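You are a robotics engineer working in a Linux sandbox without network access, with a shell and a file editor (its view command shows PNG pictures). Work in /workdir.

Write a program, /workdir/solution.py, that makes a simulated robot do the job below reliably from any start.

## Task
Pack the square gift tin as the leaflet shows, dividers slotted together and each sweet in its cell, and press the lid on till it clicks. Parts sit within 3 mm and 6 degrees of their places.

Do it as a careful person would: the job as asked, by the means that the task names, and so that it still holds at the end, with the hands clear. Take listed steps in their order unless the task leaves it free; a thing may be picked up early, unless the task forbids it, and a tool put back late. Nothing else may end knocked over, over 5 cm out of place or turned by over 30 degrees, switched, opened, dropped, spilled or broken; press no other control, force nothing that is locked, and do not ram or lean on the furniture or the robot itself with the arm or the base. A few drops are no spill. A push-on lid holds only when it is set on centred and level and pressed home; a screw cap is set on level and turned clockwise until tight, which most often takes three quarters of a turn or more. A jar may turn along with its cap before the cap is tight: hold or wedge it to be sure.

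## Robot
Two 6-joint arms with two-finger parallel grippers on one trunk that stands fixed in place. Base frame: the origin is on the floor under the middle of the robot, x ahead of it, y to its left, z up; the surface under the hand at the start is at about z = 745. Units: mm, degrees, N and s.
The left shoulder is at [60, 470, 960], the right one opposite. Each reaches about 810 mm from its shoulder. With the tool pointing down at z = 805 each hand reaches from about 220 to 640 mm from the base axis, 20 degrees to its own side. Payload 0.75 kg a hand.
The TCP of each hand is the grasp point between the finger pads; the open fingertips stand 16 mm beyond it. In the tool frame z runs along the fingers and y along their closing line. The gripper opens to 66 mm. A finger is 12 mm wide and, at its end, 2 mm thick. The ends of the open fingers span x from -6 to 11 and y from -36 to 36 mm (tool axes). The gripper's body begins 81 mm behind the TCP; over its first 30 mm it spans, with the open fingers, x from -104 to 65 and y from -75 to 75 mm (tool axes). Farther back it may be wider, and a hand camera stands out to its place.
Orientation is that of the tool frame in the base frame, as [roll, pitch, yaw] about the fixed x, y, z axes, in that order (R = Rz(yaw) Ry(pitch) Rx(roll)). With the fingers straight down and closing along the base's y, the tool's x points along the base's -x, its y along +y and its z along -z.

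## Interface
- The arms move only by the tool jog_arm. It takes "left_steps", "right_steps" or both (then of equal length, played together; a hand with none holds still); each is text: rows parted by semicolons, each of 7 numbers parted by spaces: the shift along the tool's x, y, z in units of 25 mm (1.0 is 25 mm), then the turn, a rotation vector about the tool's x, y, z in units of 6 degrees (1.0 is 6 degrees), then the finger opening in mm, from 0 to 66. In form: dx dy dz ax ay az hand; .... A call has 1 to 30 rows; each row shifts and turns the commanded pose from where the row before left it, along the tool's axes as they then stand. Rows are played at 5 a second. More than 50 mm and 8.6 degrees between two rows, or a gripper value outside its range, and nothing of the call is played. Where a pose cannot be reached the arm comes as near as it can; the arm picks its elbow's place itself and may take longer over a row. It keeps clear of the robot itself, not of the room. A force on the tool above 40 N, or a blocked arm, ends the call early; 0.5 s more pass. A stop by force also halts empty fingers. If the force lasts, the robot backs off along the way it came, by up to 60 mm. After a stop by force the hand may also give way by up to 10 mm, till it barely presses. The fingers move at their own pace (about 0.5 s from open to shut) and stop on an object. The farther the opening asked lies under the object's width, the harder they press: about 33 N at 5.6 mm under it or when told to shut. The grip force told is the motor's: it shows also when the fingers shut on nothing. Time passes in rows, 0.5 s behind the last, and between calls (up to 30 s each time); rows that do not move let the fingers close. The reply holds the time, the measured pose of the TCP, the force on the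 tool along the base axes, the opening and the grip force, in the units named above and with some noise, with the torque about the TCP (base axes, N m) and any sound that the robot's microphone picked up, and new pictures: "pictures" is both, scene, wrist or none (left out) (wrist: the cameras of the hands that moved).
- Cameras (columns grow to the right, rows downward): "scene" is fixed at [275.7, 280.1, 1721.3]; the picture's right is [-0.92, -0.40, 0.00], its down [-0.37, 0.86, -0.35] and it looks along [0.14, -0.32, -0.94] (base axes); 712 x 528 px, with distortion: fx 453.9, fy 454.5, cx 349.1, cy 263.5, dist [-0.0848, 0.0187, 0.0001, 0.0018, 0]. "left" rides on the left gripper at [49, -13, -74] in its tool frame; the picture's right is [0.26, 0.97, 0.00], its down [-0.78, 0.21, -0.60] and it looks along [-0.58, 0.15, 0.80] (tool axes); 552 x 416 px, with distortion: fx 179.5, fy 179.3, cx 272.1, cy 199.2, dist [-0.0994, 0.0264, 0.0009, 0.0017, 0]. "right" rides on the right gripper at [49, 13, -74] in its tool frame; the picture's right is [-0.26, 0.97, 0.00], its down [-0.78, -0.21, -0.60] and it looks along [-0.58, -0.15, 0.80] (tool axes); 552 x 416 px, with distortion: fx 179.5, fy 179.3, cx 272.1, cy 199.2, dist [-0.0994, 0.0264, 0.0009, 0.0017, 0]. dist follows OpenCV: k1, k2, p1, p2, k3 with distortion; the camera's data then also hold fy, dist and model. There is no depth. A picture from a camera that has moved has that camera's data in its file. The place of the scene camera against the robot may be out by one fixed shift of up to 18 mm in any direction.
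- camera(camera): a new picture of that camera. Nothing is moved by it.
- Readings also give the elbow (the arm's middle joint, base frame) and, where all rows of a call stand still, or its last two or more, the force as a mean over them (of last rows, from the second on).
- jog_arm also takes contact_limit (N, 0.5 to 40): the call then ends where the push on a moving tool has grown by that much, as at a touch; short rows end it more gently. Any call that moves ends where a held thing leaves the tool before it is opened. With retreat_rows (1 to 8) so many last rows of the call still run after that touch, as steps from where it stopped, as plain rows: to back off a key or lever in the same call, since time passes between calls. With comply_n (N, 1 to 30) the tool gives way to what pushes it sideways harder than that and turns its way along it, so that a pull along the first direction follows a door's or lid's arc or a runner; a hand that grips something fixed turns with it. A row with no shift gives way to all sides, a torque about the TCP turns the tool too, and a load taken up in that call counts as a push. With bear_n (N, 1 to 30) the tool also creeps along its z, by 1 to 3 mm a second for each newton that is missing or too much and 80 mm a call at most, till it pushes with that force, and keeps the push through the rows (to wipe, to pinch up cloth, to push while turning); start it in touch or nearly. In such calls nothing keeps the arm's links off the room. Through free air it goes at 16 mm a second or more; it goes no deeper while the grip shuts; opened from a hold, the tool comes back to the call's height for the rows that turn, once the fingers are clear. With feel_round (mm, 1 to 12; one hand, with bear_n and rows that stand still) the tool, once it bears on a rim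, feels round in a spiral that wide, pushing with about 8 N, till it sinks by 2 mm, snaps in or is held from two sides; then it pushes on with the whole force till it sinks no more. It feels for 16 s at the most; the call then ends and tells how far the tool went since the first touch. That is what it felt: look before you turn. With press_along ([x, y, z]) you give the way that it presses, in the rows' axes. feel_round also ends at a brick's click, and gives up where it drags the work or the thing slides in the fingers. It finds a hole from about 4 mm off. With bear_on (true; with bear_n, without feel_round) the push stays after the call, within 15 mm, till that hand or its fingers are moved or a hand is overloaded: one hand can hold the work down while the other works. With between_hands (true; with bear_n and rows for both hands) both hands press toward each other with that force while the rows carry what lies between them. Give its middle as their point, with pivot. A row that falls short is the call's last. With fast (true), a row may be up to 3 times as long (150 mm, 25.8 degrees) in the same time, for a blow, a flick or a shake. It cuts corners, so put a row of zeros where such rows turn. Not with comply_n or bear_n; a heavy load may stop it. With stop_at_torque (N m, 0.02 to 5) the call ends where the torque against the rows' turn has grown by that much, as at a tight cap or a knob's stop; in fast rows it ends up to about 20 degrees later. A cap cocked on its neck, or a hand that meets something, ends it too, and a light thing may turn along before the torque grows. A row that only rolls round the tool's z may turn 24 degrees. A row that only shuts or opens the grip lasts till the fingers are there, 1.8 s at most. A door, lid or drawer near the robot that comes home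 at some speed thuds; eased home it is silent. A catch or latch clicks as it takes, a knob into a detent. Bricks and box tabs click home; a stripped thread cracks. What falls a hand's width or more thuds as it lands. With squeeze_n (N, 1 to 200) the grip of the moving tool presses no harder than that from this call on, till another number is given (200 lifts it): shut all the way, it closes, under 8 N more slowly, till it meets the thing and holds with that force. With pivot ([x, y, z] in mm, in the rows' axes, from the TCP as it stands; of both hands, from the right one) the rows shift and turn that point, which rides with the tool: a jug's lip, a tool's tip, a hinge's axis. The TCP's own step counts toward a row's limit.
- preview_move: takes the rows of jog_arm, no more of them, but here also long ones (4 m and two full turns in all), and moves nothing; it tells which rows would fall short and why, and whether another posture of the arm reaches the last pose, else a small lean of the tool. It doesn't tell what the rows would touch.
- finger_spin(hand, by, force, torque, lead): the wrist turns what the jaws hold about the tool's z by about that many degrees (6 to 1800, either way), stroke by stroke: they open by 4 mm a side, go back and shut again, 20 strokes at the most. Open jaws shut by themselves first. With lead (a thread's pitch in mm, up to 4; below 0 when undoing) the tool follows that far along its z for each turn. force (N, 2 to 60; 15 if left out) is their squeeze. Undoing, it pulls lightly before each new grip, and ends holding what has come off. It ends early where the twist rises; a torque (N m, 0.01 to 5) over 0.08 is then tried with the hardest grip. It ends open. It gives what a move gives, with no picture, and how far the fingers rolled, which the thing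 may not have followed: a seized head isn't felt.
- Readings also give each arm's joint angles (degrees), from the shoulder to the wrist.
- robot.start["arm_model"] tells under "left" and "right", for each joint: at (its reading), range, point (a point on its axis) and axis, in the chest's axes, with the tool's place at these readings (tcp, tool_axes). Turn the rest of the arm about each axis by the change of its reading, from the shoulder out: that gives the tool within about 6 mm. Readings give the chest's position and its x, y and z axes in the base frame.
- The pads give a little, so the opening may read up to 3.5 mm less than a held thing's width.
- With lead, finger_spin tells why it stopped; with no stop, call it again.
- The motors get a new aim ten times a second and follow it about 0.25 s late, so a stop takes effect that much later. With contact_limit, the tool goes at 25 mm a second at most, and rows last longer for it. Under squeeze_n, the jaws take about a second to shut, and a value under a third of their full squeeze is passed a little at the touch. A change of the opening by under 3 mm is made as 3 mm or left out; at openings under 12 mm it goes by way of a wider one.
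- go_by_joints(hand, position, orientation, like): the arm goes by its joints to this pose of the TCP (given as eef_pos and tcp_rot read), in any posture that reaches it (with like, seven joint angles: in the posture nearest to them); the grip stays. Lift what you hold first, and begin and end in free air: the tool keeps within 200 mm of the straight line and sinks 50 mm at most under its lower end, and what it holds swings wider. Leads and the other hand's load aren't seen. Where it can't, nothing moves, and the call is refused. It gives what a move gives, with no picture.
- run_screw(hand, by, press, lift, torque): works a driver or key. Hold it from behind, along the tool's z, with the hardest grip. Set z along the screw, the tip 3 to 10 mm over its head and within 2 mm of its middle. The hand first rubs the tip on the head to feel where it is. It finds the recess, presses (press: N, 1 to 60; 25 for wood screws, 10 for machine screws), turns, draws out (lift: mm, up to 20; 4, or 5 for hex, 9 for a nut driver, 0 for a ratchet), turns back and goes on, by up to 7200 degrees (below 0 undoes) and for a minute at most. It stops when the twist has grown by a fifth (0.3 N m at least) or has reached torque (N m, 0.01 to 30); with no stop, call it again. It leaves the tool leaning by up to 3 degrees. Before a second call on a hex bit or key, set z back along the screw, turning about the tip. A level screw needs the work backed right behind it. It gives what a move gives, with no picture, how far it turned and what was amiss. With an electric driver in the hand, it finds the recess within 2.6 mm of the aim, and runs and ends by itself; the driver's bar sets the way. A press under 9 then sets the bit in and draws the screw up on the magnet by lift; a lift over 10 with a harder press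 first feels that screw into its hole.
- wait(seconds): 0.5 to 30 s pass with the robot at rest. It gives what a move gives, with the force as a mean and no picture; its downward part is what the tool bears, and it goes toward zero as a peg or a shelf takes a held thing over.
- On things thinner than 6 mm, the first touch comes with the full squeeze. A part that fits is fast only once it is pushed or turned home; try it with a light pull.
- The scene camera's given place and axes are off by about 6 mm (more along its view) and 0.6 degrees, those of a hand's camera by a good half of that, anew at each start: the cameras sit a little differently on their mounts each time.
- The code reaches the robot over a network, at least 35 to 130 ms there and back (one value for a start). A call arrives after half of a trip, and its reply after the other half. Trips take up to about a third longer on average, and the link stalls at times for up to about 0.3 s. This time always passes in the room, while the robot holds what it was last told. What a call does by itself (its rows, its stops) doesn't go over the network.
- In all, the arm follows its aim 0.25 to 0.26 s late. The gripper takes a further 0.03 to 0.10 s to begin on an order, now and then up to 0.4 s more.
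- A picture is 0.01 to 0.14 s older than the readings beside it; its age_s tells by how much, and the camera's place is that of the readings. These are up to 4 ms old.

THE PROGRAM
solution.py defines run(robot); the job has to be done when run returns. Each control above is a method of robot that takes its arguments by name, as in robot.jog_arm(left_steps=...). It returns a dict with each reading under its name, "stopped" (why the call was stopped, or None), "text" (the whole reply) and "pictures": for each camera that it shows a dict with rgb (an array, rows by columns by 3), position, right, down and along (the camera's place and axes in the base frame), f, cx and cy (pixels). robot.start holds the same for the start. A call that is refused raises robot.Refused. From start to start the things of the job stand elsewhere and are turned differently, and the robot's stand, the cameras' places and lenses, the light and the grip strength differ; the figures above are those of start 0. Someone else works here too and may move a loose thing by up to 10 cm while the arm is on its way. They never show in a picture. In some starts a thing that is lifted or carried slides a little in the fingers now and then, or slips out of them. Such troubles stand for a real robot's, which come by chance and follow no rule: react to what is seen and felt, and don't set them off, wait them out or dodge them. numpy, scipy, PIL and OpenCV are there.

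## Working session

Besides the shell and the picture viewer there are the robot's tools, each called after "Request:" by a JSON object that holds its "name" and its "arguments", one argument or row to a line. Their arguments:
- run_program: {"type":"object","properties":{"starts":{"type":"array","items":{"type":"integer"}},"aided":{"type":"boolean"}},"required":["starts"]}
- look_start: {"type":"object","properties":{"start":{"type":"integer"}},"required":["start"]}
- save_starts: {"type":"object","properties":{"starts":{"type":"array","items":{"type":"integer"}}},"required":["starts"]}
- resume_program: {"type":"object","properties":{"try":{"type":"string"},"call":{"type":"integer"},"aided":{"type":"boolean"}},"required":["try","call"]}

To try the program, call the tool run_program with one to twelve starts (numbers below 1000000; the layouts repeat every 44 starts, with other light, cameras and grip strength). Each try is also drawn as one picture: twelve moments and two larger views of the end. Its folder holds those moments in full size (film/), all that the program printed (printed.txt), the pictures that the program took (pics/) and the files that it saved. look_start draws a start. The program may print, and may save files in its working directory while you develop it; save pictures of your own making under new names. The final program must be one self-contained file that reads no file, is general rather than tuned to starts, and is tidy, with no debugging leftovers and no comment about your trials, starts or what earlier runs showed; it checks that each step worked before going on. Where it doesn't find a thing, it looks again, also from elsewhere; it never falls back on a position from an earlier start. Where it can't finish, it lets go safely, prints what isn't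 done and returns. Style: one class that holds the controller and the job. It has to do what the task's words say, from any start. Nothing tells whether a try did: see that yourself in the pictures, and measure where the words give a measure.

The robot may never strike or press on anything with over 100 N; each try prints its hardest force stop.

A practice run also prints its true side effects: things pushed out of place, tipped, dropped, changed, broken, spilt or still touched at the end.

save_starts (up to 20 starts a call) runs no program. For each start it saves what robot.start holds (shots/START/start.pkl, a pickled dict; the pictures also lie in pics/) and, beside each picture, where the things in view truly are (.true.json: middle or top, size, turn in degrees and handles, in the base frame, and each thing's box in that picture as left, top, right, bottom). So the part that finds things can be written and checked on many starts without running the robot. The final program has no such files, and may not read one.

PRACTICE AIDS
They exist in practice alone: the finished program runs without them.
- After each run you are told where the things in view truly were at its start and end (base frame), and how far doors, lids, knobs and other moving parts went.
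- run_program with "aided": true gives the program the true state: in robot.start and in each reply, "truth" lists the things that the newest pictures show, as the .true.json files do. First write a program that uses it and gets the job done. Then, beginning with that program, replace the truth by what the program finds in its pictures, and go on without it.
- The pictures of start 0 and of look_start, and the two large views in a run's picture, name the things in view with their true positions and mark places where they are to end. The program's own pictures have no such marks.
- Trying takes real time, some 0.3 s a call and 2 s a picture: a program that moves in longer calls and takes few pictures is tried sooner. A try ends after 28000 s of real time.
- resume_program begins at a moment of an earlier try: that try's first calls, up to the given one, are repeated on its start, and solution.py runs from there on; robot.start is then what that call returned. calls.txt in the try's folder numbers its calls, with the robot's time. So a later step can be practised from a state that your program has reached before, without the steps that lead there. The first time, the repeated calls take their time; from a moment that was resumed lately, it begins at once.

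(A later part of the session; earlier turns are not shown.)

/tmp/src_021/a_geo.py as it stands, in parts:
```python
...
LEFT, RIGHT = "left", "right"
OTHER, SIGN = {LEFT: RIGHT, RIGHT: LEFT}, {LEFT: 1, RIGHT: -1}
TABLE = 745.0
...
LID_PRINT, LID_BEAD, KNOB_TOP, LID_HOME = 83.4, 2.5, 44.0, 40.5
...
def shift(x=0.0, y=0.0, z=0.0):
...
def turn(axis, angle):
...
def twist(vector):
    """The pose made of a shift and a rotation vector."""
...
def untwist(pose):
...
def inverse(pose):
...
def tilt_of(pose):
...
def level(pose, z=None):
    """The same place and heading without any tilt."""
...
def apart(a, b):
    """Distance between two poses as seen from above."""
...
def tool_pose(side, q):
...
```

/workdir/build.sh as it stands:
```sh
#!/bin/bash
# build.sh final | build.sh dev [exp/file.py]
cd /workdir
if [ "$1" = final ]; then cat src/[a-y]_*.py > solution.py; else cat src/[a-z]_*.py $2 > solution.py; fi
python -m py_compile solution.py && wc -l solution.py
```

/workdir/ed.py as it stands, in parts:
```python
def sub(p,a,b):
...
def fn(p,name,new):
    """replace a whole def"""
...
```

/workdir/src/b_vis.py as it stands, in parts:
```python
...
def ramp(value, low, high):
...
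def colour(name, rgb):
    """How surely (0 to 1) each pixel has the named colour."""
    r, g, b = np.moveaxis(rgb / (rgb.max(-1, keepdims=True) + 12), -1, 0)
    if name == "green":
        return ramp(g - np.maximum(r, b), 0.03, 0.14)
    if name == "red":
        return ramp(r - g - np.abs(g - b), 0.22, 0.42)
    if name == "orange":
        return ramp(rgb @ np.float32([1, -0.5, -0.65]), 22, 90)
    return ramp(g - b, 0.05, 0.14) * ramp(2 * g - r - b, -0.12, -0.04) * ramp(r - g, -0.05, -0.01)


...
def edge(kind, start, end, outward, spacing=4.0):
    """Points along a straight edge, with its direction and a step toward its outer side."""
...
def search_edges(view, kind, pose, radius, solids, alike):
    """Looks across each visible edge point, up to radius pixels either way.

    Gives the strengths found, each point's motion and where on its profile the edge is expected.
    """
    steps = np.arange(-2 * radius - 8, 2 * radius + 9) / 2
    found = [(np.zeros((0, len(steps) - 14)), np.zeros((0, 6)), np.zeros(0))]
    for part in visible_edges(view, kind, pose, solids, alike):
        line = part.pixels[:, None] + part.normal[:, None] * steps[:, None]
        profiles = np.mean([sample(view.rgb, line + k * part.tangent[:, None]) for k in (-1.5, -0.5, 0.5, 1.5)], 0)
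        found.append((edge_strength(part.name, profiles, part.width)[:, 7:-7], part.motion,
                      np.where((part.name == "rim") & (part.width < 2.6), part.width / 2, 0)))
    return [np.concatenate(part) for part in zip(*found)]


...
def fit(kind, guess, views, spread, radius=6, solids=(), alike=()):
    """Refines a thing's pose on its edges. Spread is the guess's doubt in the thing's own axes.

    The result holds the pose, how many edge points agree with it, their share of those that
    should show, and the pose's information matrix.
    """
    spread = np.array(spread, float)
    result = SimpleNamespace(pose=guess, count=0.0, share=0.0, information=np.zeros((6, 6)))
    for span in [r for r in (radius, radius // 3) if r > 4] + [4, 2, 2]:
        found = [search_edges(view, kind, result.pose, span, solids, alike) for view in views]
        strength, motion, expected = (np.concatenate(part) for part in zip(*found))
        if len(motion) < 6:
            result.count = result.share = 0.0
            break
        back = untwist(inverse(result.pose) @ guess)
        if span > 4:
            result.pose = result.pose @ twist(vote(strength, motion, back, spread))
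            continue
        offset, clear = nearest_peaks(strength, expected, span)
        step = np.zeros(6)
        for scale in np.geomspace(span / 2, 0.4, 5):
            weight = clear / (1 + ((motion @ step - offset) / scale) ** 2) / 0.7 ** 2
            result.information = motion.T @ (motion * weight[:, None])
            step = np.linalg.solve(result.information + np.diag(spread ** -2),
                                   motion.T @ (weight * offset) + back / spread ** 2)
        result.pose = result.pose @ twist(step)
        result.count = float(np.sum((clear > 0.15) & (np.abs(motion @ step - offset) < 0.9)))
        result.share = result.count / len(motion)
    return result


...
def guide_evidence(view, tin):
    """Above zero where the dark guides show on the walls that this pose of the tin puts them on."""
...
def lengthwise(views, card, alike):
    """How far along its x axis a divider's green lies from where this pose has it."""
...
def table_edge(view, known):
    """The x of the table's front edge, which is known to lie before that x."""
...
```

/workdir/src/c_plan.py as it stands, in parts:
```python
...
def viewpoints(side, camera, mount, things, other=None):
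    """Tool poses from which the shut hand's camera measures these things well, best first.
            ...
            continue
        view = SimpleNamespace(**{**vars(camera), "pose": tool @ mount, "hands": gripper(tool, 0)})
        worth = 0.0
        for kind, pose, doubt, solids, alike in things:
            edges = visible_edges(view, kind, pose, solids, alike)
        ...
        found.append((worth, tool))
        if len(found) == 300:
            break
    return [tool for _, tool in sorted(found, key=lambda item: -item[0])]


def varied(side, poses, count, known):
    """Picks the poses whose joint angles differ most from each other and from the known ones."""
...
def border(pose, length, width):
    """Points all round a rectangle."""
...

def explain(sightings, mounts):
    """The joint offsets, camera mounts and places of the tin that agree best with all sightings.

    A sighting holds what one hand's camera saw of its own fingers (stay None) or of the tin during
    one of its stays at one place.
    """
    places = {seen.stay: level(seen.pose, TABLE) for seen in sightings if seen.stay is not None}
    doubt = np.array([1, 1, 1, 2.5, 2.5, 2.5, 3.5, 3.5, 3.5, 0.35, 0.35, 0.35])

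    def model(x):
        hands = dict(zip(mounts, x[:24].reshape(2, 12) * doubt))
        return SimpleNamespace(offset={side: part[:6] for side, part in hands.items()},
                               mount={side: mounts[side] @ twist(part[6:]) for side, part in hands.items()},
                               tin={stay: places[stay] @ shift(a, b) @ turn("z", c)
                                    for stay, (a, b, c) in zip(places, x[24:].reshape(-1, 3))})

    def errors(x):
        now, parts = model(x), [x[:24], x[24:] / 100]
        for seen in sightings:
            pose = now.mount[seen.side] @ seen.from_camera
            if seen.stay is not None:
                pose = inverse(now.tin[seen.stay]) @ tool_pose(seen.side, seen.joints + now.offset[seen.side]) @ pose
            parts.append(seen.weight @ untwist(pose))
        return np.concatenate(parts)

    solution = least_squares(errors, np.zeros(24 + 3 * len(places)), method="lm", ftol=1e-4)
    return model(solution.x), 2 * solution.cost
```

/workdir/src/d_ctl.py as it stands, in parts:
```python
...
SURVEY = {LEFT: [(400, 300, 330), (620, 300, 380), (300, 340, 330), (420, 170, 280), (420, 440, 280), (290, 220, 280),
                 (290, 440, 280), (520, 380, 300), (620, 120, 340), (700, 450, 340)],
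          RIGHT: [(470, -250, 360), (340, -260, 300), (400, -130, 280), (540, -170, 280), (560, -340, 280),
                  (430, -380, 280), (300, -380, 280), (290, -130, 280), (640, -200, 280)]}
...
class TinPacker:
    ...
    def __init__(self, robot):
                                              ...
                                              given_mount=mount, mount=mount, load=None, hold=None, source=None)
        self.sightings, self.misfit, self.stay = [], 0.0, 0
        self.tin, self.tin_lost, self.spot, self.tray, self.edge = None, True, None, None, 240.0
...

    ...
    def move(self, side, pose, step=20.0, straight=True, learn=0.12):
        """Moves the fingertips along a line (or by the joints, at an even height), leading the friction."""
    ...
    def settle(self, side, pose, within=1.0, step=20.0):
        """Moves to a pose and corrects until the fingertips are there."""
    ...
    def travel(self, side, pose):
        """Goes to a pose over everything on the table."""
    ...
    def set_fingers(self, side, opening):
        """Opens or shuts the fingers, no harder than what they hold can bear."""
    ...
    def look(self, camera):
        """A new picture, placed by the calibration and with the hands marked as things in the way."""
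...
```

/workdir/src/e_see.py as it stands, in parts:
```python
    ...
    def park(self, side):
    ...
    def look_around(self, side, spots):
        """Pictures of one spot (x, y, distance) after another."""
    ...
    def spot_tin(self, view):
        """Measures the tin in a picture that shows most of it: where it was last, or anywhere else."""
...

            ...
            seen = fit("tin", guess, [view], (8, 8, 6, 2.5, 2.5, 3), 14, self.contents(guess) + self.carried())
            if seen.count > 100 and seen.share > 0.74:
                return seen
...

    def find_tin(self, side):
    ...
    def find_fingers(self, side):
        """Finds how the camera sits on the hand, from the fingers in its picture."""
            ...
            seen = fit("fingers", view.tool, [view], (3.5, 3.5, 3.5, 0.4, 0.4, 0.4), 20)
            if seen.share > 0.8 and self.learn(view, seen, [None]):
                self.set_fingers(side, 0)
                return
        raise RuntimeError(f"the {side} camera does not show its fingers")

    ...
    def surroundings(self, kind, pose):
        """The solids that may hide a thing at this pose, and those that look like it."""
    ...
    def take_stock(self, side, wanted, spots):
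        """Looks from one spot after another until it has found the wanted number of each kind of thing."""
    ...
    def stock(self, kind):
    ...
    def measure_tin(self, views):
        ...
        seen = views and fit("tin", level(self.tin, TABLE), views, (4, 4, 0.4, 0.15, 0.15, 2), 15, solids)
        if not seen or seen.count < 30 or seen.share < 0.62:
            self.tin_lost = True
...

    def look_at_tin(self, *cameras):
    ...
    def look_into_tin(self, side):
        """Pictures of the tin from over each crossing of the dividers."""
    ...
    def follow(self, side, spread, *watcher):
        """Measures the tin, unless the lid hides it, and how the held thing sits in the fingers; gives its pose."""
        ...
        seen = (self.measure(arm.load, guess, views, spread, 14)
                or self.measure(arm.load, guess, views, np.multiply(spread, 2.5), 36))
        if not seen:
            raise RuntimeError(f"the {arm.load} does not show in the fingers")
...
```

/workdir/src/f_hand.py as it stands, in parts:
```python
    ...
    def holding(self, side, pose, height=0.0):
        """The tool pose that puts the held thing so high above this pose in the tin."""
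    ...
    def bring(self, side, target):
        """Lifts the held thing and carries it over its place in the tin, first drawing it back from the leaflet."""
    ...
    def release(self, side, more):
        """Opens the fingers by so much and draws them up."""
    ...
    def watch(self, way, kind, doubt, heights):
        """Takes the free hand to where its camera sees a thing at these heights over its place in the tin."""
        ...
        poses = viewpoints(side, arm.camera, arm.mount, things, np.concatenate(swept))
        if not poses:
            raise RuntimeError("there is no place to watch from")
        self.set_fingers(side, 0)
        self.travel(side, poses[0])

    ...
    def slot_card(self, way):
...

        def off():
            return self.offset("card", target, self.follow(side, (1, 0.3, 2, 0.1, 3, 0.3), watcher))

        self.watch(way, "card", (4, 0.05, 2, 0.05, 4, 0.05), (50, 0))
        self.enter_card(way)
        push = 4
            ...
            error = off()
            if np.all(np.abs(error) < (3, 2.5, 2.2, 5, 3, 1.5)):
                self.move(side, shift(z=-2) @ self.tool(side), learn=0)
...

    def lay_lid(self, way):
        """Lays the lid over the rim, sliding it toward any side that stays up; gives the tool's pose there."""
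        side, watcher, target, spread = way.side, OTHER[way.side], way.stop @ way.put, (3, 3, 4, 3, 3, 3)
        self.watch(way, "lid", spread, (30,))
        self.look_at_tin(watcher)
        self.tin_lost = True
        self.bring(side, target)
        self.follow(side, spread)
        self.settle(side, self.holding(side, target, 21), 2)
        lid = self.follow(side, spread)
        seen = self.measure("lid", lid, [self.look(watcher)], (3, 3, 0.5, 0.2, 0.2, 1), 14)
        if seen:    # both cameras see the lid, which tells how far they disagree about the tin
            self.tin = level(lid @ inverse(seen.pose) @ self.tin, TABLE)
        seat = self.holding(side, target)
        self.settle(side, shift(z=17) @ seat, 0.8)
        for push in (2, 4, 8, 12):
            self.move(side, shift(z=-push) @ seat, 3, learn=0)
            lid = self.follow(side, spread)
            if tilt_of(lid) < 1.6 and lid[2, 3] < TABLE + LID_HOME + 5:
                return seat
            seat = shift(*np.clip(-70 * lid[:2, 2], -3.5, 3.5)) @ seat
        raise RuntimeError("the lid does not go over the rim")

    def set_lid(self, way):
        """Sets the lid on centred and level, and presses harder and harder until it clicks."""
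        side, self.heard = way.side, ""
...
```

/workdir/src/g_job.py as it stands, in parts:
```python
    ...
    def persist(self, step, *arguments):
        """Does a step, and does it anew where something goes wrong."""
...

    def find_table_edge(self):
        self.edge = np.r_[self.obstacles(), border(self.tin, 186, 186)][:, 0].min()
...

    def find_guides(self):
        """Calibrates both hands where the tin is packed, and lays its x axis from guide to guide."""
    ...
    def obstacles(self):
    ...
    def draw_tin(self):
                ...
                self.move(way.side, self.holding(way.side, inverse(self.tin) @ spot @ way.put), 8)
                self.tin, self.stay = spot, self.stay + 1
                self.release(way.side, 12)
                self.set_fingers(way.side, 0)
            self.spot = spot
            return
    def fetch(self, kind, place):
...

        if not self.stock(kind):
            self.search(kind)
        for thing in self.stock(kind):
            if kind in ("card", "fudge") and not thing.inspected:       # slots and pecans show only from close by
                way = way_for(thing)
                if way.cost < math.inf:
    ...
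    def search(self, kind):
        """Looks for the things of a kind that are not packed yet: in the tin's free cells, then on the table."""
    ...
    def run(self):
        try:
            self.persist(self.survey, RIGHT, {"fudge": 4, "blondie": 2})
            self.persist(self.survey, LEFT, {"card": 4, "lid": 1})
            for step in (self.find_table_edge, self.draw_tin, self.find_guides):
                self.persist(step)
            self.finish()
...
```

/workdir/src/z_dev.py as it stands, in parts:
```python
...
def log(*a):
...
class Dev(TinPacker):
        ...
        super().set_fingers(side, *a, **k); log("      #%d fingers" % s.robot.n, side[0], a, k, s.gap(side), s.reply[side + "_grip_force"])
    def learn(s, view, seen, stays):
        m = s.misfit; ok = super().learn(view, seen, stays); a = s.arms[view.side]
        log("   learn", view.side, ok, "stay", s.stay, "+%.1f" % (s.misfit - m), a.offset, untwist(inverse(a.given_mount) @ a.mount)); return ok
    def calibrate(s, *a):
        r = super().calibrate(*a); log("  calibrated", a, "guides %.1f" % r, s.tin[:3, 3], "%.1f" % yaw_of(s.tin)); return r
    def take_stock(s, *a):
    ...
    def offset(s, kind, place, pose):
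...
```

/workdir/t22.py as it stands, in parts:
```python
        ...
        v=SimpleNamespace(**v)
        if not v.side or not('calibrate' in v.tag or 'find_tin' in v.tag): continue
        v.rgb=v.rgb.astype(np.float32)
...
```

```bash
cd /workdir && cat > /tmp/e.py <<'E'
from ed import *
# vision
sub('b_vis','return ramp(g - np.maximum(r, b), 0.03, 0.14)','return ramp(g - np.maximum(r, b) + 0.07 * ramp(rgb[..., 1], 60, 25) * ramp(g - b, 0.15, 0.3), 0.03, 0.14)')
sub('b_vis','''    Gives the strengths found, each point's motion and where on its profile the edge is expected.
''','''    Gives the strengths found, each point's motion, where on its profile the edge is expected, and
    whether that edge shows in any light.
''')
sub('b_vis','np.zeros((0, 6)), np.zeros(0))]','np.zeros((0, 6)), np.zeros(0), np.zeros(0, bool))]')
sub('b_vis','''part.width / 2, 0)))''','''part.width / 2, 0),
                      np.full(len(line), part.name not in ("floor", "shade"))))''')
sub('b_vis','strength, motion, expected = (np','strength, motion, expected, sure = (np')
sub('b_vis','''        result.count = float(np.sum((clear > 0.15) & (np.abs(motion @ step - offset) < 0.9)))
        result.share = result.count / len(motion)
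''','''        agree = (clear > 0.15) & (np.abs(motion @ step - offset) < 0.9)
        result.count, result.share = float(agree.sum()), max(agree.mean(), agree[sure].sum() / max(sure.sum(), 30))
''')
# calibration
fn('c_plan','explain','''
def explain(sightings, mounts):
    """The joint offsets, camera mounts and places of the tin that agree best with the sightings.

    A sighting holds what one hand's camera saw of its own fingers (stay None) or of the tin during
    one of its stays at one place. Those that the others contradict are left out.
    """
    places = {seen.stay: level(seen.pose, TABLE) for seen in sightings if seen.stay is not None}
    doubt = np.array([1, 1, 1, 2.5, 2.5, 2.5, 3.5, 3.5, 3.5, 0.35, 0.35, 0.35])
    used = list(sightings)

    def model(x):
        hands = dict(zip(mounts, x[:24].reshape(2, 12) * doubt))
        return SimpleNamespace(used=used, offset={side: part[:6] for side, part in hands.items()},
                               mount={side: mounts[side] @ twist(part[6:]) for side, part in hands.items()},
                               tin={stay: places[stay] @ shift(a, b) @ turn("z", c)
                                    for stay, (a, b, c) in zip(places, x[24:].reshape(-1, 3))})

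    def errors(x):
        now, parts = model(x), [x[:24], x[24:] / 100]
        for seen in used:
            pose = now.mount[seen.side] @ seen.from_camera
            if seen.stay is not None:
                pose = inverse(now.tin[seen.stay]) @ tool_pose(seen.side, seen.joints + now.offset[seen.side]) @ pose
            parts.append(seen.weight @ untwist(pose))
        return np.concatenate(parts)

    while True:
        solution = least_squares(errors, np.zeros(24 + 3 * len(places)), method="lm", ftol=1e-4)
        misfits = np.sum(solution.fun[len(solution.x):].reshape(-1, 6) ** 2, 1)
        if misfits.max(initial=0) < 45:
            return model(solution.x)
        del used[misfits.argmax()]
''')
sub('d_ctl','self.sightings, self.misfit, self.stay = [], 0.0, 0','self.sightings, self.stay = [], 0')
sub('e_see','seen.count > 100 and seen.share > 0.74','seen.count > 90 and seen.share > 0.74')
fn('e_see','learn','''
    def learn(self, view, seen, stay):
        """Adds a sighting of the tin, or of the fingers if there is no stay, to the calibration."""
        doubt = np.diag(np.repeat((0.1, 0.3) if stay is None else (0.35, 0.12), 3)) ** 2
        weight = np.linalg.cholesky(inverse(inverse(seen.information + 1e-4 * np.eye(6)) + doubt)).T
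        self.sightings.append(SimpleNamespace(side=view.side, joints=view.joints, pose=seen.pose, stay=stay,
                                              weight=weight, from_camera=inverse(view.pose) @ seen.pose))
        self.model = explain(self.sightings, {side: arm.given_mount for side, arm in self.arms.items()})
        self.tin = self.model.tin.get(stay, self.tin)
        for side, arm in self.arms.items():
            arm.offset, arm.mount = self.model.offset[side], self.model.mount[side]
''')
sub('d_ctl','self.sightings, self.stay = [], 0','self.sightings, self.stay, self.model = [], 0, None')
sub('e_see','''            if seen.share > 0.8 and self.learn(view, seen, [None]):
                self.set_fingers(side, 0)
''','''            if seen.share > 0.8:
                self.learn(view, seen, None)
''')
fn('e_see','calibrate','''
    def sight_tin(self, side, count):
        """Sights the tin from so many sides; gives the evidence that its x axis runs from guide to guide."""
        arm, evidence = self.arms[side], []
        self.park(OTHER[side])
        self.set_fingers(side, 0)
        good = viewpoints(side, arm.camera, arm.mount, [("tin", self.tin, (3, 3, 3, 2, 2, 2), [], [])])
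        known = [seen.joints for seen in self.sightings if seen.side == side and seen.stay == self.stay]
        for pose in varied(side, good[:len(good) // 3 + 1], count + 4, known):
            self.travel(side, pose)
            view = self.look(side)
            seen = self.spot_tin(view)
            if seen:
                self.learn(view, seen, self.stay)
                evidence.append(guide_evidence(view, seen.pose) - guide_evidence(view, seen.pose @ turn("z", 90)))
                if len(evidence) == count:
                    return sum(evidence)
        raise RuntimeError(f"the {side} camera cannot measure the tin")

    def calibrate(self):
        """Has both cameras sight the tin, which must stay put meanwhile; lays its x axis from guide to guide."""
        self.sightings = [seen for seen in self.sightings if seen.stay != self.stay]
        self.tin_lost = True
        evidence = sum(self.sight_tin(side, count) for side, count in ((RIGHT, 3), (LEFT, 6), (RIGHT, 3)))
        if sum(seen.stay == self.stay for seen in self.model.used) < 10:
            raise RuntimeError("the sightings of the tin disagree")
        self.stay, self.tin_lost = self.stay + 1, False
        if evidence < 0:
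            self.tin = self.tin @ turn("z", 90)
''')
sub('c_plan','''        if len(found) == 300:
            break
''','''        if len(found) == 300:
            break
    if not found:
        raise RuntimeError(f"the {side} hand has no place to look from")
''')
sub('f_hand','''        if not poses:
            raise RuntimeError("there is no place to watch from")
''','')
fn('e_see','measure','''
    def measure(self, kind, guess, views, spread, radius, share=0.45):
        """A thing's pose near the guess, or None if no such share of its edges bears it out."""
        solids, alike = self.surroundings(kind, guess)
        fits = [fit(kind, guess, views, spread, radius, solids, alike)]
        if kind == "card" and spread[0] > 3:
            along = lengthwise(views, fits[0].pose, alike)
            if abs(along) > 6:
                fits.insert(0, fit(kind, fits[0].pose @ shift(along), views, spread, radius, solids, alike))
        if kind == "fudge":
            across = np.take(spread, (1, 0, 2, 4, 3, 5))
            fits.append(fit(kind, guess @ turn("z", 90), views, across, radius, solids, alike))
        seen = max(fits, key=lambda result: result.count * result.share)
        count, share = (50, share + 0.15) if kind == "lid" else (12, share)
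        return seen if seen.count >= count and seen.share > share else None
''')
sub('e_see','seen.count < 30 or','seen.count < 16 or')
sub('e_see','''np.multiply(spread, 2.5), 36))''','''np.multiply(spread, 2.5), 36)
                or self.measure(arm.load, guess, views, spread, 14, share=0.28))''')
sub('f_hand','''        def off():
            return self.offset("card", target, self.follow(side, (1, 0.3, 2, 0.1, 3, 0.3), watcher))
''','''        def off():
            error = self.offset("card", target, self.follow(side, (0.3, 0.3, 2, 0.1, 3, 0.3), watcher))
            self.arms[side].hold = self.arms[side].hold @ shift(-error[0])      # the walls centre it
            return error
''')
sub('f_hand','np.all(np.abs(error) < (3, 2.5, 2.2, 5, 3, 1.5))','np.all(np.abs(error[1:]) < (2.5, 2.2, 5, 3, 1.5))')
fn('f_hand','lay_lid','''
    def lay_lid(self, way):
        """Lays the lid over the rim, and anew toward any side that stays up; gives the tool's pose there.

        The lid hides the tin from the hand that holds it, so the other looks whether the tin has moved.
        """
        side, target, spread, known = way.side, way.stop @ way.put, (3, 3, 4, 3, 3, 3), self.tin
        self.watch(way, "lid", spread, (30,))
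        self.look_at_tin(OTHER[side])
        self.tin, self.tin_lost = level(known if apart(known, self.tin) < 5 else self.tin, TABLE), True
        self.bring(side, target)
        self.follow(side, spread)
        nudge = np.zeros(2)
        for _ in range(6):
            self.settle(side, shift(*nudge) @ self.holding(side, target, 21), 2)
            self.follow(side, spread)
            seat = shift(*nudge) @ self.holding(side, target)
            self.settle(side, shift(z=17) @ seat, 0.8)
            self.move(side, shift(z=-2) @ seat, 3, learn=0)
            lid = self.follow(side, spread)
            if tilt_of(lid) < 1.6 and lid[2, 3] < TABLE + LID_HOME + 5:
                return seat
            nudge += np.clip(-45 * lid[:2, 2], -2.5, 2.5)
        raise RuntimeError("the lid does not go over the rim")
''')
fn('g_job','survey','''
    def first_look(self):
        for side in self.arms:
            self.park(side)
        self.find_tin(RIGHT)
        for side in self.arms:
            self.find_fingers(side)

    def survey(self):
        """Finds the things round the tin, and the table's edge."""
        self.take_stock(RIGHT, {"fudge": 4, "blondie": 2}, SURVEY[RIGHT])
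        self.take_stock(LEFT, {"card": 4, "lid": 1}, SURVEY[LEFT])
        self.edge = np.r_[self.obstacles(), border(self.tin, 186, 186)][:, 0].min()
        for view in self.look_around(LEFT, [(self.edge - 20, 0, 330)]):
            self.edge = table_edge(view, self.edge)
''')
fn('g_job','find_table_edge','')
fn('g_job','find_guides','')
sub('g_job','self.tin, self.stay = spot, self.stay + 1','self.tin = spot')
sub('g_job','''                self.release(way.side, 12)
                self.set_fingers(way.side, 0)
''','''                self.release(way.side, 12)
''')
sub('g_job','''            self.persist(self.survey, RIGHT, {"fudge": 4, "blondie": 2})
            self.persist(self.survey, LEFT, {"card": 4, "lid": 1})
            for step in (self.find_table_edge, self.draw_tin, self.find_guides):
''','''            for step in (self.first_look, self.calibrate, self.survey, self.draw_tin, self.calibrate):
''')
sub('g_job','''        if not self.stock(kind):
            self.search(kind)
''','''        if not self.stock(kind):
            self.search(kind)
        if kind == "lid":
            self.look_into_tin(LEFT)
''')
sub('z_dev','''    def learn(s, view, seen, stays):
        m = s.misfit; ok = super().learn(view, seen, stays); a = s.arms[view.side]
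        log("   learn", view.side, ok, "stay", s.stay, "+%.1f" % (s.misfit - m), a.offset, untwist(inverse(a.given_mount) @ a.mount)); return ok''','''    def learn(s, view, seen, stay):
        super().learn(view, seen, stay); a = s.arms[view.side]
        log("   learn", view.side, "stay", stay, "out", len(s.sightings) - len(s.model.used), a.offset, untwist(inverse(a.given_mount) @ a.mount))''')
sub('z_dev','''    def calibrate(s, *a):
        r = super().calibrate(*a)''','''    def sight_tin(s, *a):
        r = super().sight_tin(*a)''')
E
PYTHONPATH=.:$PYTHONPATH python /tmp/e.py && ./build.sh dev
```

```text
1687 solution.py
```

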